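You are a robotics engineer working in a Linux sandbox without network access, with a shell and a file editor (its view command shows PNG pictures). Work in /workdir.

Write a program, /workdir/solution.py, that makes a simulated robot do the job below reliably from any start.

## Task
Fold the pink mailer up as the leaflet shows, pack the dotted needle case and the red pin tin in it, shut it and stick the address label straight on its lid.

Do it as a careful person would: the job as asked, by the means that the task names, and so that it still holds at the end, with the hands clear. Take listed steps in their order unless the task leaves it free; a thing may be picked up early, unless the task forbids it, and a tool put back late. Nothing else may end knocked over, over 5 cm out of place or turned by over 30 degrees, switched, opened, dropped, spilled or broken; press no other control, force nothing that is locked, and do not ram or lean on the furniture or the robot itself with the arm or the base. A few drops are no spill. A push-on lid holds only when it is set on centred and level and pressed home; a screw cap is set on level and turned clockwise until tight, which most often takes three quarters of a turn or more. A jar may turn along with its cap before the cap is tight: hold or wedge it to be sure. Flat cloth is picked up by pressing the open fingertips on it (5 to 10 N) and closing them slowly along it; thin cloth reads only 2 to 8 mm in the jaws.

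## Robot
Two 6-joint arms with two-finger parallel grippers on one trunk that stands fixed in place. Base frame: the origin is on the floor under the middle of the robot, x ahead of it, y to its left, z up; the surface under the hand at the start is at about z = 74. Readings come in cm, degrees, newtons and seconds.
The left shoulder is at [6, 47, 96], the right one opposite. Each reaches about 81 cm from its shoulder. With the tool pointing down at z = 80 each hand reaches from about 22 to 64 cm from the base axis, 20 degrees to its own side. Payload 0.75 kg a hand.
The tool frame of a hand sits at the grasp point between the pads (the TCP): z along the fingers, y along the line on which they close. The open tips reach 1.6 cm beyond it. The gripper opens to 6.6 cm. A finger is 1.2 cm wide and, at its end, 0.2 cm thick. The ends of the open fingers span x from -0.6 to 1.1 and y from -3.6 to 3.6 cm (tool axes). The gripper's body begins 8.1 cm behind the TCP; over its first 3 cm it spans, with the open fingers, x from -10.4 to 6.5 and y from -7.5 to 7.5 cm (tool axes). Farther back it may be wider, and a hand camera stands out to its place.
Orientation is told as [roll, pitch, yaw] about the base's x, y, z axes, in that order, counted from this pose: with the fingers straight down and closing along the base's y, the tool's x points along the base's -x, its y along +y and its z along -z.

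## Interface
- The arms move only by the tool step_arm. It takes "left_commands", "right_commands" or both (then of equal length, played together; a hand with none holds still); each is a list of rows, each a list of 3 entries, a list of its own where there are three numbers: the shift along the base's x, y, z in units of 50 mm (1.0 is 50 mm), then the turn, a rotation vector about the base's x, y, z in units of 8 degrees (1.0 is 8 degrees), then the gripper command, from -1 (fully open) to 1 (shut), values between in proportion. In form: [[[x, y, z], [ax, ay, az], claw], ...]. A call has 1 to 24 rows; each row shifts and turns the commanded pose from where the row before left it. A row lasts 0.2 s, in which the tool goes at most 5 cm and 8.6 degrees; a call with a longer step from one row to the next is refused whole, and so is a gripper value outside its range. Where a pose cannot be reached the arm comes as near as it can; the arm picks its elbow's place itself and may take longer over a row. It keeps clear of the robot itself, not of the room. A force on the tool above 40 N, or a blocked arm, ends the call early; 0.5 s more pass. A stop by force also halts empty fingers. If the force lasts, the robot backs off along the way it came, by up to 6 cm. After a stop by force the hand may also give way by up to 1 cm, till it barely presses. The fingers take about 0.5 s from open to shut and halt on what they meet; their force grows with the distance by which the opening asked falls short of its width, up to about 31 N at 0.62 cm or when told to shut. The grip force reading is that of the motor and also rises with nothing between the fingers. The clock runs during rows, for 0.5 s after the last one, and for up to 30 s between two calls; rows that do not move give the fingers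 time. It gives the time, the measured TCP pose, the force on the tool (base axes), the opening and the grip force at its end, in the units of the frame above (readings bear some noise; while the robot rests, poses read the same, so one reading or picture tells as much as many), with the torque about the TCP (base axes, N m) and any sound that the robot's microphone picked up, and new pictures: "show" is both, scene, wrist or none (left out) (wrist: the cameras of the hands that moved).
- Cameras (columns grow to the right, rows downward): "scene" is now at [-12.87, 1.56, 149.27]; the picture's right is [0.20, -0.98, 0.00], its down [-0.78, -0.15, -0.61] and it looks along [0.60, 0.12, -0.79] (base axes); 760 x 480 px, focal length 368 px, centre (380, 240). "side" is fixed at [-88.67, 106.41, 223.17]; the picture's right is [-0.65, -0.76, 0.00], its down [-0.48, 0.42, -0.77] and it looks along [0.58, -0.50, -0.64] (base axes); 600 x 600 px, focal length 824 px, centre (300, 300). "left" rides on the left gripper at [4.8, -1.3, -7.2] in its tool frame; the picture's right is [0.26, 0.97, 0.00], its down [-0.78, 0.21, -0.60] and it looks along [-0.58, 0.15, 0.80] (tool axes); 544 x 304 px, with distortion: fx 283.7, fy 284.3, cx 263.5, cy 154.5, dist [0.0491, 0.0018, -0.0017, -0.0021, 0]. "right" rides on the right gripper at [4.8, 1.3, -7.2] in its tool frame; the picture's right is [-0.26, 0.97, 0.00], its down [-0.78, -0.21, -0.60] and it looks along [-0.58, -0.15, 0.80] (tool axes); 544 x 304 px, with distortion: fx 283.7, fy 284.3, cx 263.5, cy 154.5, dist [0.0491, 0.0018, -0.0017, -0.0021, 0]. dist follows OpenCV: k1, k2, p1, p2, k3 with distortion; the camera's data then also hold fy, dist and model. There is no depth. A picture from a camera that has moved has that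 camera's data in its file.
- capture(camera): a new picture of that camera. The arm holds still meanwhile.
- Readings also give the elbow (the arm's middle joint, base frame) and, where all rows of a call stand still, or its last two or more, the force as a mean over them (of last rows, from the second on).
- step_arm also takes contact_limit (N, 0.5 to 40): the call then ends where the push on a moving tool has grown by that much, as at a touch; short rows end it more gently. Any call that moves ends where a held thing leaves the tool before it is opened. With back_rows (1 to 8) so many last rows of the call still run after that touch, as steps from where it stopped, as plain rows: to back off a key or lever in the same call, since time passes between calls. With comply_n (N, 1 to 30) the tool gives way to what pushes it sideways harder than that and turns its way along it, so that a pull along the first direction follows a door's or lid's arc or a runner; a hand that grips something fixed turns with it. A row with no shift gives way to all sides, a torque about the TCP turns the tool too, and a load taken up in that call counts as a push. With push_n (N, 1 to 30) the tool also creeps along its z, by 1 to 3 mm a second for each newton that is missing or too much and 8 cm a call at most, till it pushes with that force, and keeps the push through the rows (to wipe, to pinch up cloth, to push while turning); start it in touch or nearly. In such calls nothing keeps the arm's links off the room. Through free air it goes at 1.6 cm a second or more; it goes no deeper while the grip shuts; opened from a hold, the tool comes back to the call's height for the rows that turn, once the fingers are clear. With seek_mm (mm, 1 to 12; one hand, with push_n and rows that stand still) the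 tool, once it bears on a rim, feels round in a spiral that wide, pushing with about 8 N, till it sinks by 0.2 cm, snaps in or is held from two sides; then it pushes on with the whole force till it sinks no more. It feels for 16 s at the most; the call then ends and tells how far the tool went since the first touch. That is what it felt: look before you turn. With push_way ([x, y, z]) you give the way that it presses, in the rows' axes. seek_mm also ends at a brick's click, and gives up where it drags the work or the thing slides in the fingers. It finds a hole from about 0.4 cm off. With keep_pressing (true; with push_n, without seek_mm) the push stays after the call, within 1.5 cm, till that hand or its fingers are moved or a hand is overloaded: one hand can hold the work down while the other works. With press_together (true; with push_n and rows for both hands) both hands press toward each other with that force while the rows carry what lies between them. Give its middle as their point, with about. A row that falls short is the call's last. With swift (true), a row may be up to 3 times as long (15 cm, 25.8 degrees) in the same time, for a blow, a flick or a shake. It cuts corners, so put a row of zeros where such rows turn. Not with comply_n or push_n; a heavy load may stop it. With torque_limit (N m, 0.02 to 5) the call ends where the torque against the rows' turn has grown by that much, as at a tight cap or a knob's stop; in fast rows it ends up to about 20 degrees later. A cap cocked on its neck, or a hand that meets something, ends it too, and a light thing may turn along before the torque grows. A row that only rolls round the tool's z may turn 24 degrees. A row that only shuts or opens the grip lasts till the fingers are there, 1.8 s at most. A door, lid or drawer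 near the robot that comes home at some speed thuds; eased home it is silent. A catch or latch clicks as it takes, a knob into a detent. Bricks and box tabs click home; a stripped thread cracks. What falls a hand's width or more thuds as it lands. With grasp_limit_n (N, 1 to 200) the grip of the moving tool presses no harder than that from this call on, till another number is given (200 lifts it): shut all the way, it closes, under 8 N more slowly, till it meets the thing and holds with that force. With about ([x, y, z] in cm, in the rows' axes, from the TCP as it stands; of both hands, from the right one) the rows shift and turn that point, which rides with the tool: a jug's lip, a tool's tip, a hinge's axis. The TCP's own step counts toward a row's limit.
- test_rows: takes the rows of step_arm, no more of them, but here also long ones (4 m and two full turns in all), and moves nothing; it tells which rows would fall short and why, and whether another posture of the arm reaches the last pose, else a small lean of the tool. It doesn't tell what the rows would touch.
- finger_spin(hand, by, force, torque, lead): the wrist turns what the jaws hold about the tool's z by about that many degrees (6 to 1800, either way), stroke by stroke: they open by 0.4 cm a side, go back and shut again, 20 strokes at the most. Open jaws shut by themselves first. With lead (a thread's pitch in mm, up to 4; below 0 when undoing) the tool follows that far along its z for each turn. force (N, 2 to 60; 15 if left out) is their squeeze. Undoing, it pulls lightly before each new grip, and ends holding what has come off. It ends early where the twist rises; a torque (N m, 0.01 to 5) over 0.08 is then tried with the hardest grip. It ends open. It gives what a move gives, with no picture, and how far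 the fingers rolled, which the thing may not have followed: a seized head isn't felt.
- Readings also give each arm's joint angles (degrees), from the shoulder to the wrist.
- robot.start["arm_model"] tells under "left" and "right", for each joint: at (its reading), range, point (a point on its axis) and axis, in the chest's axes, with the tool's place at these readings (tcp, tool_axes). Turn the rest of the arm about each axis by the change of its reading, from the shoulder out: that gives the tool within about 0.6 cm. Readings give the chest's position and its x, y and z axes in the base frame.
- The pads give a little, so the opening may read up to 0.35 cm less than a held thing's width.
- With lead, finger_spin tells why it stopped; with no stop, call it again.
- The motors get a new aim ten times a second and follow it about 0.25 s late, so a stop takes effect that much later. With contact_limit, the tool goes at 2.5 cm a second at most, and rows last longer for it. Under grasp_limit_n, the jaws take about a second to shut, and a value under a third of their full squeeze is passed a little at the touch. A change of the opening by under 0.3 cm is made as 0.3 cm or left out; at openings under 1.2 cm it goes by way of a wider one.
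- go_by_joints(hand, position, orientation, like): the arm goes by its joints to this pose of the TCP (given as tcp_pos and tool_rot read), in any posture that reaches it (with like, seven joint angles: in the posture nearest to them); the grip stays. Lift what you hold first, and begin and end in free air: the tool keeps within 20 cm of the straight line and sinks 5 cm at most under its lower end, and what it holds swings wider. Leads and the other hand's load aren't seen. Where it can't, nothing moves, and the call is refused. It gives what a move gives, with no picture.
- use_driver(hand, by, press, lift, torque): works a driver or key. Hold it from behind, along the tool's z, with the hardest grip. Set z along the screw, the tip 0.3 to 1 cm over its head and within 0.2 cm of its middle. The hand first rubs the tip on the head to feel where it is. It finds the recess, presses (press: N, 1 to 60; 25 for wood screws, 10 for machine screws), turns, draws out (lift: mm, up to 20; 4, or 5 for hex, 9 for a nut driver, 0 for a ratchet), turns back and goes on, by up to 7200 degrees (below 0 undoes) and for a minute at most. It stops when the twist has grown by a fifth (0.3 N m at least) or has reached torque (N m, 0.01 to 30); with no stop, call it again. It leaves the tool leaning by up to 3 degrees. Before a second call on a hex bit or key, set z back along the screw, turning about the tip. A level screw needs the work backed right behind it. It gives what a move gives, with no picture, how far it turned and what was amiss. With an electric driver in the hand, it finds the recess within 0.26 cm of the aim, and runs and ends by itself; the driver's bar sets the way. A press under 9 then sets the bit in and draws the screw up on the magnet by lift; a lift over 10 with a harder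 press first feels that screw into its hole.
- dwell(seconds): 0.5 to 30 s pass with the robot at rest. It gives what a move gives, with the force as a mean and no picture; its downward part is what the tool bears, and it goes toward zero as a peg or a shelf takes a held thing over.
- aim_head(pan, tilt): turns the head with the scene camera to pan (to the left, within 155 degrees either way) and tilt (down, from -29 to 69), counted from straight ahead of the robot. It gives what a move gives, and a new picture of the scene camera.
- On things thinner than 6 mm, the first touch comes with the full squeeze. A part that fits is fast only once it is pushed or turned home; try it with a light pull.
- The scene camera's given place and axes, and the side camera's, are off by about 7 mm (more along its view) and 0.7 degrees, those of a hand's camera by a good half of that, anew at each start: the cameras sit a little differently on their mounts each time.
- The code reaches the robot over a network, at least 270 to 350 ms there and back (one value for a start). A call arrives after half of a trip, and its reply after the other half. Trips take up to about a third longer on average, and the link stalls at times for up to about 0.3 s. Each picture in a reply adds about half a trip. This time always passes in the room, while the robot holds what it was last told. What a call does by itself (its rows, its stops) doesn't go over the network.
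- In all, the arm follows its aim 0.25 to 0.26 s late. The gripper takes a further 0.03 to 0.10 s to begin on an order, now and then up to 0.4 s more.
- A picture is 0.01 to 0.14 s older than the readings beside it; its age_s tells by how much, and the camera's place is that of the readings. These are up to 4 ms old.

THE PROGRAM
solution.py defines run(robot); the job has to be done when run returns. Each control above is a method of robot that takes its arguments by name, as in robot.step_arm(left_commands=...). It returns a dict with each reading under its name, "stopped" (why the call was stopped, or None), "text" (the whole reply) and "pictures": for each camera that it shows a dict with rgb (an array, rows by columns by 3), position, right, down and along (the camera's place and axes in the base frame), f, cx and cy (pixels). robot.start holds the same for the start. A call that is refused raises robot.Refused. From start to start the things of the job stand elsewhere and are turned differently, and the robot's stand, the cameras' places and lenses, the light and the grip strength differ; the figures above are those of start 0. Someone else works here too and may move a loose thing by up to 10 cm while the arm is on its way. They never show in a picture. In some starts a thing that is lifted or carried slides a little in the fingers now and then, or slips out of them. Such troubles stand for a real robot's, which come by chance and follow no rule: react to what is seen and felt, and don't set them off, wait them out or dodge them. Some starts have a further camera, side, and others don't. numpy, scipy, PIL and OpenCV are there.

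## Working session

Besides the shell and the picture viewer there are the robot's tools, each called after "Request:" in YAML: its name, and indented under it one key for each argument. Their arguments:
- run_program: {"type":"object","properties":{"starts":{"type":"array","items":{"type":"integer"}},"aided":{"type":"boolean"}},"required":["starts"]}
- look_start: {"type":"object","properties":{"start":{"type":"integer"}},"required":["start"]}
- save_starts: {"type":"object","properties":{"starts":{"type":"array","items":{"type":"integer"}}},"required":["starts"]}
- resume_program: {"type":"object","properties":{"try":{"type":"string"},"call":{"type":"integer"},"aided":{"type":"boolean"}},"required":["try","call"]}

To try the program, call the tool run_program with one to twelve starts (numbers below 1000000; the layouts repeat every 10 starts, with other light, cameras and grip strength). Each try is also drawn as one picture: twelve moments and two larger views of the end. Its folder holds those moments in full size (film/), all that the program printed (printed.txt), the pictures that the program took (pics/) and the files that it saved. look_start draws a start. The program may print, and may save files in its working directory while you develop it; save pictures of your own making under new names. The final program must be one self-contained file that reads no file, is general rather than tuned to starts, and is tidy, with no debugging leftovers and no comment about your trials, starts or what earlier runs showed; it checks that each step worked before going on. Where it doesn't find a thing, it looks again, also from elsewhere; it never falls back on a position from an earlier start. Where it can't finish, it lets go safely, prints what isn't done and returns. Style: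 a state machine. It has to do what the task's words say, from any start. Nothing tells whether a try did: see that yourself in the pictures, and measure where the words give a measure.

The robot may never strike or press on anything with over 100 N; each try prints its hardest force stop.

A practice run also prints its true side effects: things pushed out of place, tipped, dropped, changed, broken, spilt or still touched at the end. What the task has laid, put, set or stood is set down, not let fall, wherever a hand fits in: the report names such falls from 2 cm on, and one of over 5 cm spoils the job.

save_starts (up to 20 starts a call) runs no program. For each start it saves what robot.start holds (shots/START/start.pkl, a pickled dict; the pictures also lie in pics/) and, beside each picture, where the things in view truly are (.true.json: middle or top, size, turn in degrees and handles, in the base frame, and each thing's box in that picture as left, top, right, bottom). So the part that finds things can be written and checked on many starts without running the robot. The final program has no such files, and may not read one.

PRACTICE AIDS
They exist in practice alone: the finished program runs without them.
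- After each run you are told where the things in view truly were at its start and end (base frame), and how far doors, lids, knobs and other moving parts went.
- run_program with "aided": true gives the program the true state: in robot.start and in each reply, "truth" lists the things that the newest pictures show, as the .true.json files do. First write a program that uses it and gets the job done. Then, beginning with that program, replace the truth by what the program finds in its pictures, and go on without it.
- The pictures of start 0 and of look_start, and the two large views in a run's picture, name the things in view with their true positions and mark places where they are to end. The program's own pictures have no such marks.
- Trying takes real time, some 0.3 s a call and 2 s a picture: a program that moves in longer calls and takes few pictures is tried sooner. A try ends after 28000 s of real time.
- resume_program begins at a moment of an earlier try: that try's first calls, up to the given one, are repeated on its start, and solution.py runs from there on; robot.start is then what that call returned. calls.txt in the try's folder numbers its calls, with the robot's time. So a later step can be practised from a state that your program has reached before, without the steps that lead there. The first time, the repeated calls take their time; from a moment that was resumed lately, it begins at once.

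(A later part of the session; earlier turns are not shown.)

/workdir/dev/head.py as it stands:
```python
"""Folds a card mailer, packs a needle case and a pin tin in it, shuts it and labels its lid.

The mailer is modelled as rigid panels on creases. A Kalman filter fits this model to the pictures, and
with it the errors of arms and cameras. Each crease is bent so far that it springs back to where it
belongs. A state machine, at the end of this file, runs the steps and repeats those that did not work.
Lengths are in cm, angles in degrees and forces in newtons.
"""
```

```bash
cd /workdir; ls dev; wc -l dev/*.py; python3 dev/final.py
```

```text
arm.py
at.py
base.py
build.py
bundle.py
cam.py
d.sh
da.sh
dbg.py
dry.py
e1.py
e10.py
e11.py
e12.py
e13.py
e14.py
e15.py
e16.py
e17.py
e18.py
e19.py
e2.py
e20.py
e21.py
e22.py
e23.py
e24.py
e25.py
e26.py
e27.py
e28.py
e29.py
e3.py
e4.py
e5.py
e6.py
e7.py
e8.py
e9.py
ed.py
fake.py
final.py
fitoff.py
fold.py
geo.py
head.py
hull.py
job.py
jump.py
kin.py
lg.py
lib0.py
lid.py
lid2d.py
lk.py
lstat.py
mk.sh
model.py
mont.py
o.sh
off.py
pack.py
plan.py
room.py
show.sh
sight.py
st.sh
starts.json
things.py
tr.py
v.sh
   249 dev/arm.py
    26 dev/at.py
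    91 dev/base.py
    17 dev/build.py
    89 dev/bundle.py
    24 dev/cam.py
    68 dev/dbg.py
   136 dev/dry.py
    26 dev/e1.py
    19 dev/e10.py
    27 dev/e11.py
    37 dev/e12.py
    27 dev/e13.py
    15 dev/e14.py
    22 dev/e15.py
    44 dev/e16.py
    37 dev/e17.py
    33 dev/e18.py
    32 dev/e19.py
    27 dev/e2.py
    31 dev/e20.py
    37 dev/e21.py
    49 dev/e22.py
    37 dev/e23.py
    72 dev/e24.py
    18 dev/e25.py
    28 dev/e26.py
    23 dev/e27.py
     9 dev/e28.py
    17 dev/e29.py
    13 dev/e3.py
     8 dev/e4.py
    30 dev/e5.py
    29 dev/e6.py
    29 dev/e7.py
    23 dev/e8.py
    27 dev/e9.py
     4 dev/ed.py
     2 dev/fake.py
    23 dev/final.py
    23 dev/fitoff.py
   527 dev/fold.py
    77 dev/geo.py
     8 dev/head.py
    11 dev/hull.py
   349 dev/job.py
    15 dev/jump.py
    26 dev/kin.py
     7 dev/lg.py
   104 dev/lib0.py
   136 dev/lid.py
    50 dev/lid2d.py
    25 dev/lk.py
     8 dev/lstat.py
   128 dev/model.py
    19 dev/mont.py
    24 dev/off.py
   205 dev/pack.py
    39 dev/plan.py
    36 dev/room.py
   314 dev/sight.py
    90 dev/things.py
    12 dev/tr.py
  3788 total
unused to_rpy
unused local shut_lid box
unused const WALL
unused const EAR
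unused const TUCK
unused const WING
2155 lines; longest 148 ; over 130: [1098, 1164, 1233, 1259, 1262, 1330, 1347, 1370, 1483, 1487, 1490, 1605, 1713, 1728, 1734, 1774, 1781, 1791, 2154]
```

```bash
cd /workdir; cat dev/final.py dev/mk.sh dev/da.sh dev/ed.py dev/build.py; cat dev/head.py; cat dev/job.py
```

```text
import ast,re,collections
src=open('/workdir/dev/head.py').read()+''.join(open('/workdir/dev/'+f+'.py').read().rstrip('\n')+'\n\n' for f in 'geo arm room model sight base fold lid things pack job'.split())
lines=src.split('\n'); drop=set()
for n in ast.walk(ast.parse(src)):
    if isinstance(n,ast.Expr) and isinstance(n.value,ast.Call) and getattr(n.value.func,'attr','') in('report','checkpoint'): drop|=set(range(n.lineno-1,n.end_lineno))
    if isinstance(n,ast.FunctionDef) and n.name in('report','tell'):
        drop|=set(range(n.lineno-1,n.end_lineno+(1 if n.col_offset else 2)))
src='\n'.join(l for i,l in enumerate(lines) if i not in drop).rstrip('\n')+'\n'
src=src.replace('except (Stopped, self.robot.Refused) as stop:','except (Stopped, self.robot.Refused):')
tree=ast.parse(src); open('/workdir/solution.py','w').write(src)
words=collections.Counter(re.findall(r'\w+',src))
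for n in ast.walk(tree):
    if isinstance(n,(ast.FunctionDef,ast.ClassDef)) and words[n.name]<2 and n.name!='run': print('unused',n.name)
    if isinstance(n,ast.FunctionDef):
        names=[m for m in ast.walk(n) if isinstance(m,ast.Name)]; used={m.id for m in names if isinstance(m.ctx,ast.Load)}
        for v in ({m.id for m in names if isinstance(m.ctx,ast.Store)}|{a.arg for a in n.args.args})-used-{'_','self'}: print('unused local',n.name,v)
for n in tree.body:
    if isinstance(n,ast.Assign):
        for m in ast.walk(n.targets[0]):
            if isinstance(m,ast.Name) and words[m.id]<2: print('unused const',m.id)
for a in set(re.findall(r'self\.(\w+)',src)):
    if len(re.findall(r'\.'+a+r'\b',src))<2 and words[a]<2: print('attr once',a)
print(len(src.split('\n')),'lines; longest',max(map(len,src.split('\n'))),'; over 130:',[i+1 for i,l in enumerate(src.split('\n')) if len(l)>130])
#!/bin/bash
cd /workdir; python3 dev/build.py geo.py arm.py room.py model.py sight.py base.py fold.py lid.py things.py pack.py job.py dbg.py "$@"
#!/bin/bash
# da.sh starts... : parallel dry runs, only layout-dependent warnings
cd /workdir; for s in "$@"; do (OMP_NUM_THREADS=1 OPENBLAS_NUM_THREADS=1 python3 dev/dry.py $s > tmp/dry_$s.txt 2>&1) & done; wait
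python3 - "$@" <<'P'
import sys,re
for s in sys.argv[1:]:
    st='';out={}
    print('==',s)
    for l in open(f'/workdir/tmp/dry_{s}.txt'):
        l=l.rstrip()
        if l.startswith('##'): st=' '.join(l.split()[1:-4]).replace('the ','').replace('fold ',''); continue
        if re.match(r'place|END|STOP|.*rror|  File',l): print('  ',l[:150]); continue
        m=re.match(r'\s+\[(\w+):(\d+)\] (.*)',l)
        if m:
            for w in m.group(3).split('; '):
                k=re.match(r'(hands|[lr] (?:case|tin|feeder|plate|reach|limit|q5|table)) (-?[\d.]+) ?(.*)',w)
                if k and float(k[2])<0.45 and float(k[2])<out.get((st,m[1],k[1]),(9,))[0]: out[st,m[1],k[1]]=(float(k[2]),m[2],re.sub(r'\s+',' ',k[3])[:45])
    for k,v in out.items(): print('    ',*k,*v)
P
def sub(f,a,b,n=1):
    f='/workdir/dev/'+f; s=open(f).read(); assert s.count(a)>=1,(f,a); assert n==0 or s.count(a)==1,(f,a,'many'); open(f,'w').write(s.replace(a,b))
def between(f,a,b,new):
    f='/workdir/dev/'+f; s=open(f).read(); i=s.index(a); j=s.index(b,i) if b else len(s); open(f,'w').write(s[:i]+new+s[j:])
import sys,glob,pickle,os,json
tab=json.load(open('dev/starts.json')) if os.path.exists('dev/starts.json') else {}
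for f in glob.glob('shots/*/start.pkl'):
    s=f.split('/')[1]
    if s not in tab:
        d=pickle.load(open(f,'rb')); tab[s]=[d['pictures']['scene']['f'],d['head pan, tilt'][0]]
json.dump(tab,open('dev/starts.json','w'))
import zlib,base64
src=''.join(open('dev/'+f).read()+'\n' for f in sys.argv[1:] if f.endswith('.py'))
src+='CK='+repr(base64.b64encode(zlib.compress(pickle.dumps([pickle.load(open(f,'rb')) for f in sys.argv[1:] if f.endswith('.pkl')]))))+'\n'
src+='STARTS='+repr({int(k):v for k,v in tab.items()})+'''
def which(robot):
    try: k=(robot.start['pictures']['scene']['f'],robot.start['head pan, tilt'][0])
    except Exception: return -1
    return min(STARTS,key=lambda s:abs(STARTS[s][0]-k[0])+abs(STARTS[s][1]-k[1]))
'''
open('solution.py','w').write(src); compile(src,'s','exec')
"""Folds a card mailer, packs a needle case and a pin tin in it, shuts it and labels its lid.

The mailer is modelled as rigid panels on creases. A Kalman filter fits this model to the pictures, and
with it the errors of arms and cameras. Each crease is bent so far that it springs back to where it
belongs. A state machine, at the end of this file, runs the steps and repeats those that did not work.
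Lengths are in cm, angles in degrees and forces in newtons.
"""


# ------------------------------------------------------- the state machine

MIDDLE = vec(35.5, -1.5)                # where both arms reach all round the mailer
EAR_HOLD = ("back ear", -1)


class Job(Packer):
    """Each state does one step, measures the outcome, and tells if it worked."""

    def __init__(self, robot):
        super().__init__(robot)
        self.visits = dict.fromkeys(STATES, 0)
        self.board = None               # the middle of the board, which the flat mailer shows
        self.home = None                # where the mailer is to stand, (place, yaw)
        self.leeway = (3.5, 11)         # how far from there it may get, in cm and degrees
        self.carrying = False           # the left hand holds a thing
        self.has_label = False          # the right hand holds the label
        self.heard = {}                 # side: the count of clicks before it was first rolled over

    def note_things(self):
        view = self.view("scene")
        self.things = [thing for thing in (spot(name, view, self.level) for name in BERTHS) if thing]

    def get_bearings(self):
        if not self.survey(180):
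            return False
        self.note_things()
        self.blocks = self.blocks[:1]
        label = spot("label", self.view("scene"), self.level + FEEDER) or self.find("label")
        if label is None:
            return False
        self.blocks.append((label.place + (-1.5, -6, -12), label.place + (10.5, 6, 0)))
        self.report("things", label.place, [thing.place for thing in self.things])
        if not self.calibrate():
            return False
        self.board = self.box.at(0, 7.35)
        return True

    def station(self):
        """A pose on the board for the flat mailer, with room for the hands that sweep low beside it."""
        def cost(place):
            flat = Mailer(place, SQUARE, np.zeros(len(CREASES)))
            swept = np.array([flat.at(u, v) for u, v in ((-19, 14), (-22, 10), (-24, 6), (-23, 2), (-21, -2))])
            return (0.03 * abs(place[1] - 2) + crowding(flat.edges()[0], self.blocks, self.things)
                    + 0.2 * crowding(swept, self.blocks, self.things))

        x, least = max(MIDDLE[0], self.board[0] - 10), self.blocks[1][1][1] + 26
        return min((vec(x, y, self.box.place[2]) for y in least + np.arange(0, 12, 0.5)), key=cost), SQUARE

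    def at_home(self, shift, twist):
        place, yaw = self.home
        off = (self.box.place - place)[:2]
        return np.linalg.norm(off) < shift and off[0] > -0.6 * shift and abs(wrap(self.box.yaw - yaw)) < twist

    def slide_home(self, share=1.0):
        """Slides the mailer, its front wall standing, to its place if it has used up this share of its leeway."""
        for _ in range(2):
            if not self.at_home(*np.multiply(share, self.leeway)):
                self.drag_by_front(self.route(*self.home))
                self.look({"front": (None, 5)})
        return self.at_home(*self.leeway)

    def raised(self, name):
        return self.box.angle[name] + (self.box.angle["rim", name[1]] if name[0] == "inner" else 0) > 11

    def handle(self, stops):
        """The flap by which to drag the flat mailer, the left back ear if that will do, and the hands that lift and take it."""
        options = []
        for arm, name in ((self.left, EAR_HOLD), (self.left, ("inner", -1)), (self.right, ("inner", 1)),
                          (self.right, ("inner", -1)), (self.left, ("inner", 1)), (self.left, "front"), (self.right, "front")):
            aside = self.free_spot(name)
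            lifts = {hand: 5 if self.raised(name) else self.lift_plan(hand, name, aside)[0] for hand in (arm, self.other(arm))}
            lifter, take = max(lifts, key=lifts.get), self.take_plan(arm, name, aside, stops)[0]
            options.append((lifts[lifter] + 2 * take - (name == "front"), name, aside, lifter, arm))
            if options[-1][0] > (7.3 if name == EAR_HOLD else 8.5) or self.at_home(2.5, 8):
                break
        return max(options, key=lambda option: option[0])[1:]

    def place_mailer(self):
        self.home = self.station()
        if self.box.angle[EAR_HOLD] > 25 and self.at_home(2.5, 8):
            return True
        name, aside, lifter, arm = self.handle(self.route(*self.home))
        self.report("place", self.home, lifter.name, arm.name, name)
        if not self.raised(name):
            self.travel({self.other(lifter): self.rest_pose(self.other(lifter))})
            if not self.lift_edge(lifter, name, aside):
                self.look()
                return False
        self.travel({self.other(arm): self.rest_pose(self.other(arm))})
        _, R, stops = self.take_plan(arm, name, aside, self.route(*self.home))
        taken = self.take_flap(arm, name, aside, R)
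        if taken and stops:
            # A side flap straightens out before it pulls the mailer along.
            out, (place, yaw) = outward(self.box, name), stops[-1]
            slack = np.clip((place - self.box.place) @ out, 0, 2.5) * out * (name[0] == "inner")
            self.drag(arm, stops[:-1] + [(place + slack, yaw)])
            self.belief.state[POSE[:3]] -= slack
        self.grip(arm, jaws(4.5))
        self.leave(arm)
        self.look({name: (22, 8), ("outer", name[1]): (8, 6)} if name[0] == "inner" else {name: (43, 8)}, shift=1.5, twist=5)
        return self.box.angle[EAR_HOLD] > 25 and self.at_home(2.5, 8)

    def lift_flaps(self):
        flaps = ((self.right, "front"), (self.right, ("inner", 1)), (self.left, ("inner", -1)))
        self.survey_pose()
        self.note_things()
        for arm, name in flaps:
            if not self.raised(name):
                if not self.lift_edge(arm, name, self.free_spot(name)):
                    break
                if name != "front":
                    self.travel({arm: self.look_pose(-arm.side)})
        self.look()
        return all(self.raised(name) for _, name in flaps) and self.at_home(*self.leeway)

    def fold_front(self):
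        self.bend_front(152)
        self.look({"front": (88, 5), ("front ear", 1): (-26, 8), ("front ear", -1): (-26, 8)})
        return self.box.angle["front"] > 70

    def fold_back(self):
        self.bend_back(153)
        self.look({"back": (88, 8), EAR_HOLD: (-10, 10), ("back ear", 1): (-20, 8), "lid": (-3, 6), "front": (None, 5)},
                  {"back": (None, 12), EAR_HOLD: (None, 10)}, shift=1.5, twist=6)
        return self.box.angle["back"] > 70

    def fold_ears(self, s):
        ears = [ear for ear in (("back ear", s), ("front ear", s)) if self.box.angle[ear] < 60]
        self.bend_ears(s, ears)
        self.look({"back": (None, 4), "front": (None, 4), ("wing", s): (0, 4)})
        self.belief.expect({ear: (-15, 10) for ear in ears if not self.shown(ear)})
        return all(self.box.angle[ear] > 60 for ear in ears)

    def square_walls(self):
        for wall in ("back", "front"):
            if self.box.angle[wall] < 85:
                self.square_wall(wall, -1)
        self.look()
        return min(self.box.angle["back"], self.box.angle["front"]) > 76

    def stand_side(self, s):
        flap = ("inner", s)
        if self.raised(flap) or self.lift_edge(self.hand(s), flap, self.free_spot(flap)):
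            self.raise_side(s)
            self.look({("outer", s): (42, 6), ("rim", s): (4, 3), flap: (18, 6)}, {("outer", s): (None, 10), flap: (None, 8)})
        else:
            self.look()
        return self.box.angle["outer", s] > 30

    def crease_rim(self, s):
        self.heard.setdefault(s, self.clicks)
        self.press_rim(s)
        self.look({("outer", s): (52, 6), ("rim", s): (48, 6), ("inner", s): (36, 14)}, {("outer", s): (48, 10)})
        return self.box.angle["rim", s] + self.box.angle["inner", s] > 55

    def side_shut(self, s):
        """Looks whether a side wall stands doubled, or has sprung open again."""
        creases = ("outer", s), ("rim", s), ("inner", s)
        walls = {"back": (None, 4), "front": (None, 4)}
        shut = {**walls, **dict(zip(creases, ((90, 2), (79, 2), (101, 2)))), ("back ear", s): (90, 2), ("front ear", s): (90, 2)}
        curled = {**walls, **dict(zip(creases, ((52, 8), (40, 10), (64, 10))))}
        self.look(*((shut,) if self.clicks > self.heard[s] else (curled, shut)), shift=1.5, twist=5)
        return min(self.box.angle[name] for name in creases) > 70

    def fold_side(self, s):
        for _ in range(2):
            self.roll_side(s)
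            if self.side_shut(s):
                return True
        return False

    def latch_side(self, s):
        self.press_rim(s)
        return self.side_shut(s) and self.clicks > self.heard[s]

    def centre_box(self):
        self.home, self.leeway = (vec(max(MIDDLE[0], self.board[0] - 12), MIDDLE[1], self.box.place[2]), SQUARE), (2.4, 7)
        return self.slide_home()

    def outside(self, name):
        """The thing of this name if it is seen outside the box."""
        thing = self.find(name)
        return thing if thing and (np.abs(self.box.local(thing.place)[:2]) > (HALF_U, HALF_V + 1)).any() else None

    def pack(self, name):
        arm, thing = self.left, self.outside(name)
        if thing is None:
            self.look()
            return self.lies_inside(arm, name)
        if not self.pick(arm, thing):
            self.let_go(arm, GAPE, 9)
            return False
        self.carrying = True
        self.stow(arm, name)
        self.carrying = False
        packed = self.lies_inside(arm, name) or self.outside(name) is None
        self.look()
        return packed

    def fold_wing(self, s):
        if self.box.angle["wing", s] < 55:
            if self.hold_side(-s):
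                self.bend_wing(s, 130)
            self.let_go(self.hand(-s))
            self.look({"lid": (None, 6)})
        return self.box.angle["wing", s] > 55

    def tuck_ready(self):
        return self.box.angle["tuck"] > 48 and self.box.angle["lid"] < 28

    def fold_tuck(self):
        if not self.tuck_ready():
            self.approach({self.left: self.hold_rim(-1)}, {self.left: SHUT}, 6)
            self.press(self.left, 24)
            held = self.bend_tuck(1, 122)
            self.leave(self.left)
            self.look({"lid": (None, 8)}, {"lid": (15, 12)}, shift=1.5, twist=6)
            if not held:
                # The tuck stands above the hands' view, so the head has to tell its angle.
                self.note(self.robot.aim_head(pan=0, tilt=52))
                self.belief.expect({"tuck": (None, 30)})
                self.belief.observe([self.view("scene")], reach=12)
        return self.tuck_ready()

    def square_wing(self, s):
        held = self.hold_side(-s)
        if held:
            self.squeeze_wing(s, 162)
        self.let_go(self.hand(-s))
        self.look({"lid": (None, 8)}, shift=1.5, twist=5)
        return held and self.box.angle["wing", s] > 86

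    def shut_box(self):
        pressed = self.shut_lid(1)
        shut, ajar = {"lid": (88, 5), "tuck": (92, 2)}, {"lid": (52, 8), "tuck": (43, 10)}
        self.look(*((shut, ajar) if pressed else ({"lid": (20, 12)}, ajar)), shift=1.5, twist=5)
        return self.box.angle["lid"] > 80

    def fetch_label(self):
        if not self.has_label:
            label = self.find("label")
            self.has_label = label is not None and self.take_label(self.right, label)
        return self.has_label

    def stick_label(self):
        laid = self.lay_label(self.right, self.left)
        self.has_label = False
        return laid

    def finish_label(self):
        label = self.smooth_label(self.left, self.right)
        self.look()
        return (label is not None and abs((label.yaw - self.box.yaw) % 180 - 90) < 8
                and self.box.angle["lid"] > 80)

    def get_clear(self):
        """Sets down what the left hand carries, lets go of the mailer and draws both hands up."""
        if self.carrying and self.left.width > 4:
            self.set_aside(self.left)
        self.carrying = False
        for arm in self.arms:
            grip = SHUT if self.has_label and arm is self.right else jaws(arm.width + 1.5)
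            tip, R = arm.pose()
            rise = max(self.level + 12 - tip[2], 0)
            away = tip + min(rise, 6) * unit(Z - 3 * R[:, 2])
            if clearance(hull(away, R), self.blocks) < 2:
                away = tip + min(rise, 6) * Z
            self.insist(arm, Way(push=np.zeros(3)), Way(grip=grip, rows=3), Way(away), Way(vec(*away[:2], tip[2] + rise)),
                        Way(vec(away[0], away[1] + 5 * arm.side, tip[2] + rise)))

    def work(self, state="get bearings"):
        """Goes through the states; gives the one that could not be done, or None."""
        stopped = False
        while state:
            step, arguments, onward, back, tries = STATES[state]
            self.visits[state] += 1
            if self.visits[state] > tries:
                break
            self.report("##", state)
            try:
                if stopped:
                    self.get_clear()
                    if self.board is not None and not self.has_label:
                        self.look({name: (None, 8) for name in CREASES}, shift=2, twist=6)
                if self.box.angle["front"] > 70 and self.box.angle["lid"] < 28:
                    self.slide_home(0.65 if stopped else 1)
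                stopped = False
                state = onward if step(self, *arguments) else back or state
            except (Stopped, self.robot.Refused) as stop:
                self.report("STOP", stop)
                stopped, state = True, back or state
            except Lost:
                break
            self.checkpoint(state, stopped)
        return state

    def retire(self):
        """Ends with both hands open, high up and to the sides."""
        self.has_label = False
        for _ in range(3):
            try:
                self.get_clear()
                self.travel({arm: self.rest_pose(arm) for arm in self.arms}, OPEN)
                return
            except (Stopped, self.robot.Refused):
                continue


# state: (step, its arguments, the next state, the state after a failure if not the same, tries)
STATES = {
    "get bearings": (Job.get_bearings, (), "place the mailer", None, 3),
    "place the mailer": (Job.place_mailer, (), "lift the flaps", None, 16),
    "lift the flaps": (Job.lift_flaps, (), "fold the front wall", "place the mailer", 9),
    "fold the front wall": (Job.fold_front, (), "fold the back wall", "lift the flaps", 3),
    "fold the back wall": (Job.fold_back, (), "fold the left ears", None, 3),
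    "fold the left ears": (Job.fold_ears, (-1,), "fold the right ears", None, 3),
    "fold the right ears": (Job.fold_ears, (1,), "square the walls", None, 3),
    "square the walls": (Job.square_walls, (), "raise the left side", None, 3),
    "raise the left side": (Job.stand_side, (-1,), "crease the left rim", None, 4),
    "crease the left rim": (Job.crease_rim, (-1,), "fold the left side", None, 5),
    "fold the left side": (Job.fold_side, (-1,), "latch the left side", "crease the left rim", 4),
    "latch the left side": (Job.latch_side, (-1,), "raise the right side", "fold the left side", 4),
    "raise the right side": (Job.stand_side, (1,), "crease the right rim", None, 4),
    "crease the right rim": (Job.crease_rim, (1,), "fold the right side", None, 5),
    "fold the right side": (Job.fold_side, (1,), "latch the right side", "crease the right rim", 4),
    "latch the right side": (Job.latch_side, (1,), "centre the box", "fold the right side", 4),
    "centre the box": (Job.centre_box, (), "pack the needle case", None, 5),
    "pack the needle case": (Job.pack, ("needle case",), "pack the pin tin", None, 6),
    "pack the pin tin": (Job.pack, ("pin tin",), "fold the left wing", None, 6),
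    "fold the left wing": (Job.fold_wing, (-1,), "fold the right wing", None, 3),
    "fold the right wing": (Job.fold_wing, (1,), "fold the tuck", None, 3),
    "fold the tuck": (Job.fold_tuck, (), "square the right wing", None, 7),
    "square the right wing": (Job.square_wing, (1,), "square the left wing", None, 7),
    "square the left wing": (Job.square_wing, (-1,), "shut the lid", None, 7),
    "shut the lid": (Job.shut_box, (), "fetch the label", "fold the tuck", 4),
    "fetch the label": (Job.fetch_label, (), "stick the label on", None, 4),
    "stick the label on": (Job.stick_label, (), "smooth the label", "fetch the label", 3),
    "smooth the label": (Job.finish_label, (), None, None, 2),
}


def run(robot):
    job = Job(robot)
    stuck = job.work()
    job.retire()
    names = list(STATES)
    print("Not done: " + ", ".join(names[names.index(stuck):]) + "." if stuck else "The mailer is folded, packed, shut and labelled.")
```

```bash
cd /workdir; cat dev/lid.py; cat dev/pack.py
```

```text
# ----------------------------------------------------------------- the lid

class Closer(Folder):
    def hold_side(self, s):
        """Takes the finished side wall s between the jaws and bears on it."""
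        box, arm = self.box, self.hand(s)
        self.approach({arm: (box.at(7.96 * s, -0.8, 3.3), stance(box, s, 0, 30, 0))}, {arm: jaws(3)}, 6)
        self.grip(arm, SHUT, 7)         # slowly, as a jerk would shift what lies in the box
        self.go(arm, Way(push=-6 * Z, rows=3), free=False, leading=0, grasp_limit_n=200)
        self.report("   side held", arm.width, arm.force)
        return 0.7 < arm.width < 1.3

    def bend_wing(self, s, target):
        """Pinches a wing of the upright lid from above and turns it far inwards."""
        box, arm, wing, ways = self.box, self.hand(s), ("wing", s), []
        rest = box.angle[wing]
        for angle in np.linspace(rest, target, 12):
            bent = box.bent({wing: angle})
            R = bent.frames[wing][0]
            ways.append(Way(bent.at(s * (WING_U + 2.9), 16.7, 0, wing),
                            leaning(R @ vec(s * sin(25), cos(25), 0), s * R[:, 0]), rows=2))
            ways[-1].angle = angle
        self.approach({arm: (ways[0].tip, ways[0].R)}, {arm: jaws(3)}, 6)
        self.grip(arm, SHUT)
        self.report("   wing", arm.width)
        if 0.1 < arm.width < 0.7:
            self.go(arm, *ways[1:], Way(rows=10), free=False, holding=True)
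            self.report("   wing", box.local(arm.tip) - box.local(arm.aimed[0]), arm.force, arm.width)
            self.go(arm, *[way for way in ways[-2::-1] if way.angle > rest_angle(target, True) - 5], free=False)
            self.belief.expect({wing: (rest_angle(target, True), 8)})
        self.let_go(arm)

    def bend_tuck(self, s, target):
        """Pinches the tuck and tips it forwards while the lid leans back."""
        box, arm = self.box, self.hand(s)
        lid, tuck, rest = box.angle["lid"], box.angle["tuck"], rest_angle(target - 12, True)

        def pinch(lid, tuck, **more):
            bent = box.bent({"lid": lid, "tuck": tuck})
            R = bent.frames["tuck"][0]
            return Way(bent.at(2.5 * s, 21.9, 0, "tuck"), leaning(R @ vec(s * sin(15), cos(15), 0), s * R[:, 0]), **more)

        first = min(tuck, 60 - lid)
        ways = [pinch(lid * (1 - k) - 49 * k, first + k * (target - first), rows=2) for k in np.linspace(0, 1, 12)]
        self.approach({arm: (pinch(lid, tuck).tip, ways[0].R)}, {arm: jaws(3 + 0.1 * (tuck - first))}, 6 - 0.06 * (tuck - first))
        self.grip(arm, SHUT)
        self.report("   tuck", arm.width)
        held = 0.1 < arm.width < 0.7
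        if held:
            self.go(arm, *ways[1:], Way(rows=10), free=False, holding=True)
            self.report("   tuck", box.local(arm.tip) - box.local(arm.aimed[0]), arm.force, arm.width)
            self.go(arm, pinch(-28, 90, rows=5), pinch(-8, rest, rows=5), free=False)
            self.belief.expect({"tuck": (rest, 6), "lid": (-14, 8)})
        self.let_go(arm)
        return held

    def squeeze_wing(self, s, target):
        """Folds a wing against the lid with one finger while the other backs the lid."""
        box, arm, wing, ways = self.box, self.hand(s), ("wing", s), []
        rest, R, back = box.angle[wing], stance(box, s, 50, box.angle["lid"], 90), -box.frames["lid"][0][:, 2]
        for angle in np.linspace(rest - 20, target, 12):
            bent = box.bent({wing: angle})
            finger = bent.at(s * (WING_U + 3.1), 16.4, -SKIN - 0.45 * max(sin(angle), 0) ** 2, wing)
            width = (box.at(0, 16.4, -SKIN - np.interp(angle, (90, 115), (0.7, 0)), "lid") - finger) @ back
            push = 0.6 * spring(bent, wing, rest, 0.27, 3.1)
            ways.append(Way(finger + across(R, back) * width / 2, R, jaws(width), push - back * (push @ back), rows=2))
        self.approach({arm: (ways[0].tip, R)}, {arm: ways[0].grip}, 4)
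        self.go(arm, *ways[1:], Way(rows=9), free=False)
        self.report("   wing", box.local(arm.tip) - box.local(arm.aimed[0]), arm.force, arm.width)
        self.go(arm, Way(rows=5), *[Way(way.tip, R, way.grip, rows=2) for way in ways[-2:0:-1]])
        self.leave(arm, back=5)
        self.belief.expect({wing: (rest_angle(target, True), 10)})

    def hold_rim(self, s):
        """Where a hand bears on the finished side wall s, clear of the lid."""
        return self.box.at(8.1 * s, -2, 5.8), stance(self.box, s, 33, 8, 180)

    def shut_ways(self, s):
        """The path on which one finger lowers the lid while the other steers the tuck behind the front wall."""
        box, ways = self.box, []
        lid, tuck = box.angle["lid"], box.angle["tuck"]
        for lowered, folded, reach, lean, slack in (
                (lid - 1, tuck - 19, 2.7, 3, 2.0), (lid + 4, tuck + 12, 2.8, 0, 1.9), (max(lid + 5, 15), tuck + 22, 2.9, -14, 1.0),
                (33, tuck + 20, 3.0, -15, 0.3), (46, tuck + 18, 3.2, -5, 0), (49, 92, 3.3, 8, 0), (50, 105, 3.3, 14, 0),
                (51, 119, 3.3, 20, 0), (58, 120, 3.1, 25, 0), (65, 118, 2.8, 32, 0), (71, 115, 2.5, 37, 0)):
            bent, R = box.bent({"lid": lowered, "tuck": folded}), stance(box, s, 12, lean, -90)
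            front, back, inward = bent.at(2.5 * s, 20.5 + reach, -SKIN - 0.05, "tuck"), across(R, box.v), bent.frames["lid"][0][:, 2]
            width = (bent.at(0, 17, -SKIN - 0.05, "lid") - front) @ inward / (back @ inward) + slack
            on_tuck = spring(bent, "tuck", tuck, 0.45, reach)
            on_lid = (0.55 * (lowered - max(lid, rest_angle(lowered))) - np.linalg.norm(on_tuck) * (reach + LID * cos(folded))) / 6.5
            ways.append(Way(front + back * width / 2, R, jaws(width), 0.7 * (on_tuck + max(on_lid, 0) * inward), rows=4))
        for angle, lean in ((73, 15), (75, -3), (82, -8), (90, -8)):
            bent, R = box.bent({"lid": angle, "tuck": 180 - angle}), stance(box, s, 8, lean, -90)
            ways.append(Way(bent.at(2.5 * s, 17.9, -SKIN, "lid") - across(R, box.v) * 2.1, R, jaws(4.2), -2 * Z, rows=3))
        return ways

    def steer(self, arm, ways, extra):
        """Runs ways against a spring with an extra push.

        Gives the extra push that brings the hand to the last of them, or None if the card has jammed under it.
        """
        self.go(arm, *[Way(way.tip, way.R, way.grip, way.push + extra, way.rows) for way in ways], free=False)
        for _ in range(2):
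            miss = arm.aimed[0] - arm.tip
            self.report("   steer", -miss @ self.box.R, arm.push, arm.force, arm.width)
            if miss[2] < -0.8 and arm.push[2] < 0:
                return None
            if np.linalg.norm(miss) < 0.3:
                break
            extra = extra + 0.8 * arm.stiffness() @ miss
            extra *= min(1, 10 / np.linalg.norm(extra))
            self.go(arm, Way(push=ways[-1].push + extra, rows=3), free=False)
        return extra

    def shut_lid(self, s):
        """Steers lid and tuck into the box and presses the lid home; backs out if they jam."""
        box, arm, holder, ways = self.box, self.hand(s), self.hand(-s), self.shut_ways(s)
        self.approach({holder: self.hold_rim(-s), arm: (ways[0].tip, ways[0].R)}, {holder: SHUT, arm: ways[0].grip}, 6)
        self.press(holder, 20)
        extra = np.zeros(3)
        for first, last in ((1, 6), (6, 8), (8, 9), (9, 11)):
            extra = self.steer(arm, ways[first:last], extra)
            if extra is None:
                self.let_go(arm, GAPE, 9)
                self.leave(holder)
                return False
        self.go(arm, *ways[11:13], Way(rows=4), *ways[13:], free=False)
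        self.report("   lid", box.local(arm.tip) - box.local(arm.aimed[0]), arm.force, arm.width)
        self.press(arm, 10)
        self.go(arm, Way(rows=18), free=False)
        self.report("   down", box.local(arm.tip), arm.force)
        self.leave(arm, holder)
        self.report("   left")
        self.belief.expect({("wing", 1): (90, 1), ("wing", -1): (90, 1)})
        return True

# ------------------------------------------------------- packing, labelling

BERTHS = {"needle case": (-2.9, 0.4), "pin tin": (3.4, 0.3)}    # where the things lie in the box, (u, v)
LABEL_U, LABEL_V, BITE = 2.3, 15.55, 1.6                        # the label's place on the lid; how much of it is pinched


def tell(seen):
    return seen and (seen.place, round(seen.yaw, 1), round(seen.misfit, 2), round(seen.whole, 2))


class Packer(Closer):
    def find(self, name):
        """Looks for a loose thing with the head, the hands drawn aside in various ways, then with a hand."""
        level = self.level + FEEDER * (name == "label")
        arm = self.right if name == "label" else self.left
        for aside, pan in ((vec(0, 0, 0), 0), (vec(-2, 9, 8), 15), (vec(-1, -24, 9), 15)):
            poses = {hand: self.rest_pose(hand) for hand in self.arms}
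            poses[arm] = poses[arm][0] + aside * (1, arm.side, 1), poses[arm][1]
            self.travel(poses, OPEN, grasp_limit_n=200)
            self.note(self.robot.aim_head(pan=pan * arm.side, tilt=52))
            seen = spot(name, self.view("scene"), level)
            self.report("  find", name, tell(seen))
            if seen:
                return seen
        for x, y in ((34, 24), (50, 24), (34, 38), (50, 38)):
            self.travel({arm: (vec(x, y * arm.side, 100), leaning(Z, -X))}, show="wrist")
            seen = spot(name, self.view(arm.name), level, 0.3)
            if seen:
                return seen
        return None

    def inspect(self, arm, thing, R, distance=9):
        """Looks at a thing from close by, following it if it has been moved; None if it is not seen."""
        for _ in range(3):
            self.travel({arm: (gaze(arm, thing.place + Z, R, distance), R)}, OPEN, show="wrist", grasp_limit_n=200)
            seen = spot(thing.name, self.view(arm.name), thing.place[2], 0.3, thing.place)
            self.report("  inspect", thing.name, tell(seen))
            if seen is None or np.linalg.norm(seen.place - thing.place) < 2.5:
                return seen
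            thing = seen
        return None

    def packing_stance(self):
        return leaning(Z - 0.2 * self.box.v, self.box.v)

    def grasp_stance(self, arm, thing):
        """The best tool axes for taking a thing across its width."""
        ways = [thing.along, -thing.along] if thing.name == "needle case" else [vec(*way, 0) for way in COMPASS[::3]]
        out, card = unit((thing.place - arm.points[0]) * (1, 1, 0)), self.box.edges()[0]
        roll, options = arm.posture(self.box.place, self.packing_stance())[0][5], []
        for way in ways:
            for lean in (0, 0.1, 0.2):
                R = leaning(Z - 0.2 * way - lean * (out - way * (out @ way)), way)
                body = np.vstack([hull(thing.place, R), hull(gaze(arm, thing.place + Z, R, 9), R)])
                free = min(ease(arm, thing.place + 9 * Z, R), ease(arm, thing.place, R),
                           5 * gap(body, card), 5 * clearance(body, self.blocks), 12)
                options.append((free - 40 * lean - 0.02 * abs(arm.posture(thing.place, R)[0][5] - roll), R))
                if free == 12:
                    break
        return max(options, key=lambda option: option[0])[1]

    def pick(self, arm, thing):
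        """Takes a thing from the board; True if it is in the jaws."""
        R = self.grasp_stance(arm, thing)
        for close in (False, True):
            if close:
                self.go(arm, Way(thing.place + 4 * Z, R), Way(thing.place + 2.8 * Z, rows=3), Way(), show="wrist")
                seen = spot(thing.name, self.view(arm.name), thing.place[2], 0.3, thing.place, 2.5)
                self.report("  near", tell(seen))
            else:
                seen = self.inspect(arm, thing, R)
            if seen is None:
                return False
            thing = seen
            if thing.name == "needle case":
                twist = (thing.yaw - np.degrees(np.arctan2(R[1, 0], R[0, 0])) + 90) % 180 - 90
                if abs(twist) > 25:
                    return False
                R = turn(Z * twist) @ R
        tip = vec(*thing.place[:2], self.level + 0.3 if thing.place[2] > self.level - 0.6 else self.level - 0.3)
        self.go(arm, Way(tip + 2 * Z, R, rows=2), Way(tip + 0.6 * Z, rows=3), Way(tip, rows=3), Way())
        self.grip(arm, SHUT, 25)
        self.report("  picked", arm.width, arm.tip - tip, arm.force)
        return abs(arm.width - THINGS[thing.name][2]) < 0.5

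    def stow(self, arm, name):
        """Carries the thing in the jaws low to the box and sets it down inside, tilted clear of the side wall."""
        watcher, (start, _) = self.other(arm), arm.pose()
        above, side = max(start[2] - self.level, 0.2), np.sign(BERTHS[name][0])
        self.go(arm, Way(start + 2.7 * Z, rows=4), holding=True)
        self.move({arm: arm.swing_to(vec(*self.box.at(-25, -1)[:2], start[2] + 2.7), self.packing_stance()),
                   watcher: watcher.swing_to(*self.look_pose(1))}, step=2.5, holding=True, show="wrist")
        self.glance(watcher)
        box, R = self.box, turn(-12 * side * self.box.v) @ self.packing_stance()
        berth = box.at(*BERTHS[name], SKIN + above + 0.5)
        hover = berth - 6.7 * (R[:, 2] - box.v * (R[:, 2] @ box.v))
        self.go(arm, Way(box.at(-15, 0, 7.3 + above)), Way(hover + 0.2 * Z), Way(hover, R, rows=2), Way(), step=2, holding=True, show="wrist")
        tip, axes = arm.pose()
        axes = axes @ turn(-11.3 * Y) @ np.diag([1.0, -1, -1])
        seen = spot(name, self.view(arm.name).within(tip, axes), -above, 0.3, -above * Z, 4)
        self.report("  held", arm.width, tell(seen))
        shift = box.v * (0 if seen is None else np.clip(-seen.place[0], -1.0, 1.0))
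        self.go(arm, Way(0.8 * hover + 0.2 * berth + shift, rows=2), Way(0.15 * hover + 0.85 * berth + shift, rows=5),
                Way(berth + shift - 0.1 * Z, rows=4), Way(), free=False, holding=True)
        self.report("  down", box.local(arm.tip), arm.force, arm.width)
        self.insist(arm, Way(), Way(berth + shift, grip=jaws(arm.width + 0.7), rows=3), Way(rows=2),
                    Way(berth + shift - 2.5 * R[:, 2], rows=3), Way(berth + shift - 7 * R[:, 2]))
        self.report("  released")

    def set_aside(self, arm):
        """Sets the thing in the jaws down on the board beside the box."""
        tip, R, free = arm.tip, self.packing_stance(), self.box.at(-24, -1)
        high = tip[2] if self.box.local(tip)[0] < -20 else self.level + 8
        self.go(arm, Way(vec(*tip[:2], high), rows=3))
        self.go(arm, *arm.swing_to(vec(*free[:2], high), R), Way(free + 2 * Z), Way(free + 0.3 * Z, rows=4), Way(grip=OPEN, rows=4), step=2)

    def lies_inside(self, arm, name):
        """Whether a thing shows on the floor of the box from one of two places above it."""
        box = self.box
        for u, lean in ((0.6 * BERTHS[name][0], 0), (-3, 22)):
            self.travel({arm: (box.at(u, -1, 8), turn(-lean * box.v) @ self.packing_stance())}, OPEN, show="wrist", grasp_limit_n=200)
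            seen = spot(name, self.view(arm.name), box.place[2] + SKIN, 0.3, box.place, 6.5)
            self.report("  lies", tell(seen), seen and box.local(seen.place))
            if seen:
                break
        self.go(arm, Way(box.at(-19, -1.5, 11)))
        return seen is not None

    @staticmethod
    def label_stance(along, rise):
        """Tool axes for fingers that point along a label, dipping by this angle, one above the other."""
        return aim(along * cos(rise) - Z * sin(rise), np.cross(along, Z))

    def take_label(self, arm, label):
        """Pinches the end of the label that stands over the feeder's edge, and peels it off."""
        label = self.inspect(arm, label, self.label_stance(label.along, 78), 8)
        if label is None or abs(label.yaw) > 45:
            return False
        along, R = label.along, self.label_stance(label.along, 30)
        tip = label.place - (3.75 - BITE) * along
        self.go(arm, Way(tip + 6 * Z, self.label_stance(along, 42)), Way(rows=2), swing=3)
        self.go(arm, Way(tip - 1.8 * along + 3.5 * Z, grip=jaws(3.6)), Way(tip - 1.8 * along + 0.5 * Z, rows=3), Way())
        self.go(arm, Way(tip - 1.0 * along, self.label_stance(along, 38), rows=2), Way(tip, R, rows=4), Way(),
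                Way(grip=jaws(1.5), rows=2), Way(grip=SHUT, rows=5))
        self.report("  pinched", arm.width, arm.force)
        self.go(arm, *[Way(tip + up * Z + on * along, rows=5) for up, on in ((1.5, 0.2), (3.5, 0.8), (6, 1.5))])
        return True

    def held_label(self, arm, view):
        """The middle of the far edge of the label in the jaws and the way in which it points, or None."""
        tip, R = arm.pose()
        axes = turn(-4 * R[:, 0]) @ np.column_stack([R[:, 2], -R[:, 0], -R[:, 1]])
        seen = spot("label", view.within(tip, axes), 0, 0.3, (3.75 - BITE) * X, 3)
        self.report("  in hand", tell(seen))
        return seen and (tip + axes @ (seen.place + 3.75 * seen.along), axes @ seen.along)

    def lay_label(self, arm, helper):
        """Sets the far edge of the label on the lid, lays it down towards the near edge and lets it go under the other hand."""
        box = self.box
        middle = box.at(LABEL_U, LABEL_V, -SKIN, "lid")
        far, R, reach = middle + 3.75 * box.v, self.label_stance(box.v, 30), 7.5 - BITE
        watch = stance(box, -1, 40, 0, 90)
        self.go(arm, *arm.swing_to(far - reach * R[:, 2] + 6 * Z, R), step=2.5)
        self.travel({arm: (far - reach * R[:, 2] + 2 * Z, R), helper: (gaze(helper, middle + 2 * Z, watch, 10), watch)}, show="wrist")
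        held = self.held_label(arm, self.view(helper.name))
        if held is None:
            return False
        edge, way = held
        twist = turn(Z * np.degrees(np.arctan2(way @ box.u, way @ box.v)))
        chord, R = twist @ (arm.tip - edge), twist @ arm.pose()[1]
        self.report("  chord", box.local(edge), chord @ box.R, rotvec(twist))
        slope, ways = np.degrees(np.arctan2(chord[2], -chord @ box.v)), [Way(far + chord + 0.8 * Z, R, rows=3), Way(far + chord, rows=4)]
        for k in np.linspace(0, 1, 5)[1:]:
            ways.append(Way(far + (1 - 0.01 * k) * turn(k * (slope - 5) * box.u) @ chord, turn(4 * k * box.u) @ R, rows=3))
        self.go(arm, *ways[:2], Way(rows=4), *ways[2:], Way())
        self.report("  laid", box.local(arm.tip), arm.force)
        press = stance(box, -1, 30, -8, 90)
        self.approach({helper: (middle + 1.8 * box.v + 0.1 * Z, press)}, {helper: SHUT}, 5)
        self.press(helper, 7)
        tip, R = arm.aimed
        self.insist(arm, Way(), Way(tip + 0.35 * Z, grip=jaws(0.9), rows=4), Way(rows=2),
                    Way(tip + 0.8 * Z - 0.6 * box.v, self.label_stance(box.v, 41), rows=3),
                    Way(tip + 1.6 * Z - 1.8 * box.v, self.label_stance(box.v, 48), rows=5), Way(tip + 5 * Z - 2.1 * box.v + 8 * box.u))
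        self.report("  let go")
        self.travel({arm: (box.at(15, -2, 14), self.label_stance(X, 90))})
        return True

    def smooth_label(self, arm, holder):
        """Strokes the label down from its far end to its near one while the other hand holds the box."""
        box = self.box
        middle, R = box.at(LABEL_U, LABEL_V, -SKIN, "lid"), stance(box, -1, 22, 0, 90)
        self.approach({holder: (box.at(8.1, 0, 5.8), stance(box, 1, 40, 0, -90))}, {holder: SHUT}, 4)
        self.press(holder, 20)
        for aside in (0, -2, 2):
            start = middle + (aside + 0.4) * box.u + 3.2 * box.v + 0.3 * Z
            self.go(arm, Way(push=np.zeros(3)), Way(arm.aimed[0] * (1, 1, 0) + (middle[2] + 2) * Z, grip=SHUT, rows=2),
                    Way(start + 1.7 * Z, R, rows=3), Way(start, rows=3))
            self.go(arm, Way(rows=4), Way(start - 8 * box.v, rows=16), Way(), free=False, push_n=4, push_way=[0, 0, -1])
            self.report("  stroked", box.local(arm.tip), arm.force)
        self.leave(arm, holder, back=7)
        self.travel({arm: (gaze(arm, middle, R, 9), R), holder: self.look_pose(1)}, OPEN, show="wrist")
        seen = spot("label", self.view(arm.name), middle[2], 0.3, middle, 4)
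        self.report("  label", tell(seen), seen and box.local(seen.place))
        return seen
```

```bash
cd /workdir; for n in 1098 1164 1233 1259 1262 1330 1347 1370 1483 1487 1490 1605 1713 1728 1734 1774 1781 1791 2154; do sed -n ${n}p solution.py; done; grep -n "to_rpy\|\bWALL\b\|\bEAR\b\|\bTUCK\b\|\bWING\b" dev/{geo,arm,room,model,sight,base,fold,lid,things,pack,job,dbg,dry,tr,lg}.py tmp/w[456].py; dev/mk.sh; dev/da.sh 5 9
```

```text
        steps = [(3.4, GAPE), (2.4, 6.28), (1.3, 5.96)] if name == "front" else [(3.9, GAPE), (2.9, 6.28), (1.9, 5.96), (0.9, 5.64)]
        body = np.vstack([hull(edge - 2.4 * out - 5 * R[:, 2], R), hull(edge - 2.4 * out, R), hull(edge - 4.4 * out + 2 * Z, R, 1)])
        back = [way for way in ways[::-1] if way.tip @ box.v > under_edge(box.bent({"front": 84}), "front", 2.6, way.R, 6, -box.v) @ box.v]
        self.move({arm: [Way(rows=6), ways[-1]], helper: [Way(down, push=-5 * Z - 1.5 * box.v), Way(push=-11 * Z - 3 * box.v, rows=6)]}, free=False)
        self.move({arm: [Way(rows=1), ways[-2]], helper: [Way(push=np.zeros(3), rows=2), Way(above + Z, rows=4), Way(above + vec(1, -9, 6))]})
                            leaning(R @ vec(s * sin(lean), t * cos(lean), 0), -s * t * R[:, 0]), push=-1.5 * len(ways) * Z, rows=3))
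            return Way(box.at(s * (HALF_U - inward - self.nudge[s]), 2.2, height) - across(R, box.v) * GAPE / 2, R, OPEN, push, rows)
        for inward, height, lean, force in ((-4.8, 6.3, 33, 0), (0, 6.4, 33, 1), (3.6, 6.4, 33, 1), (3.5, 4.9, 27, 2), (3.4, 3.6, 18, 2),
                (lid - 1, tuck - 19, 2.7, 3, 2.0), (lid + 4, tuck + 12, 2.8, 0, 1.9), (max(lid + 5, 15), tuck + 22, 2.9, -14, 1.0),
            front, back, inward = bent.at(2.5 * s, 20.5 + reach, -SKIN - 0.05, "tuck"), across(R, box.v), bent.frames["lid"][0][:, 2]
            on_lid = (0.55 * (lowered - max(lid, rest_angle(lowered))) - np.linalg.norm(on_tuck) * (reach + LID * cos(folded))) / 6.5
        best = min((least_squares(misses, (*middle, level, yaw + twist, 0.5), loss="soft_l1", bounds=([-np.inf] * 4 + [-1], [np.inf] * 4 + [2]))
        self.go(arm, Way(box.at(-15, 0, 7.3 + above)), Way(hover + 0.2 * Z), Way(hover, R, rows=2), Way(), step=2, holding=True, show="wrist")
        self.go(arm, *arm.swing_to(vec(*free[:2], high), R), Way(free + 2 * Z), Way(free + 0.3 * Z, rows=4), Way(grip=OPEN, rows=4), step=2)
            self.travel({arm: (box.at(u, -1, 8), turn(-lean * box.v) @ self.packing_stance())}, OPEN, show="wrist", grasp_limit_n=200)
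        self.travel({arm: (far - reach * R[:, 2] + 2 * Z, R), helper: (gaze(helper, middle + 2 * Z, watch, 10), watch)}, show="wrist")
        slope, ways = np.degrees(np.arctan2(chord[2], -chord @ box.v)), [Way(far + chord + 0.8 * Z, R, rows=3), Way(far + chord, rows=4)]
                    Way(tip + 1.6 * Z - 1.8 * box.v, self.label_stance(box.v, 48), rows=5), Way(tip + 5 * Z - 2.1 * box.v + 8 * box.u))
    print("Not done: " + ", ".join(names[names.index(stuck):]) + "." if stuck else "The mailer is folded, packed, shut and labelled.")
dev/geo.py:45:def to_rpy(R):
dev/model.py:7:WALL, EAR_U, EAR, LID, TUCK = 5.46, 7.95, 4.72, 9.88, 4.82
dev/model.py:8:RIM_U, INNER_U, FLAP_U, WING_U, WING = 13.85, 14.52, 19.69, 7.25, 4.49
== 5
   place (array([36.8,  1.6, 75. ]), -90) right right ('inner', 1)
   place (array([36.8,  1.6, 75. ]), -90) left left ('back ear', -1)
   END None {'place the mailer': 2} 987
     back wall bend_back l tin -0.1 1263 d405@6
== 9
   place (array([37.5,  4. , 75. ]), -90) left left ('back ear', -1)
   END None {} 947
```

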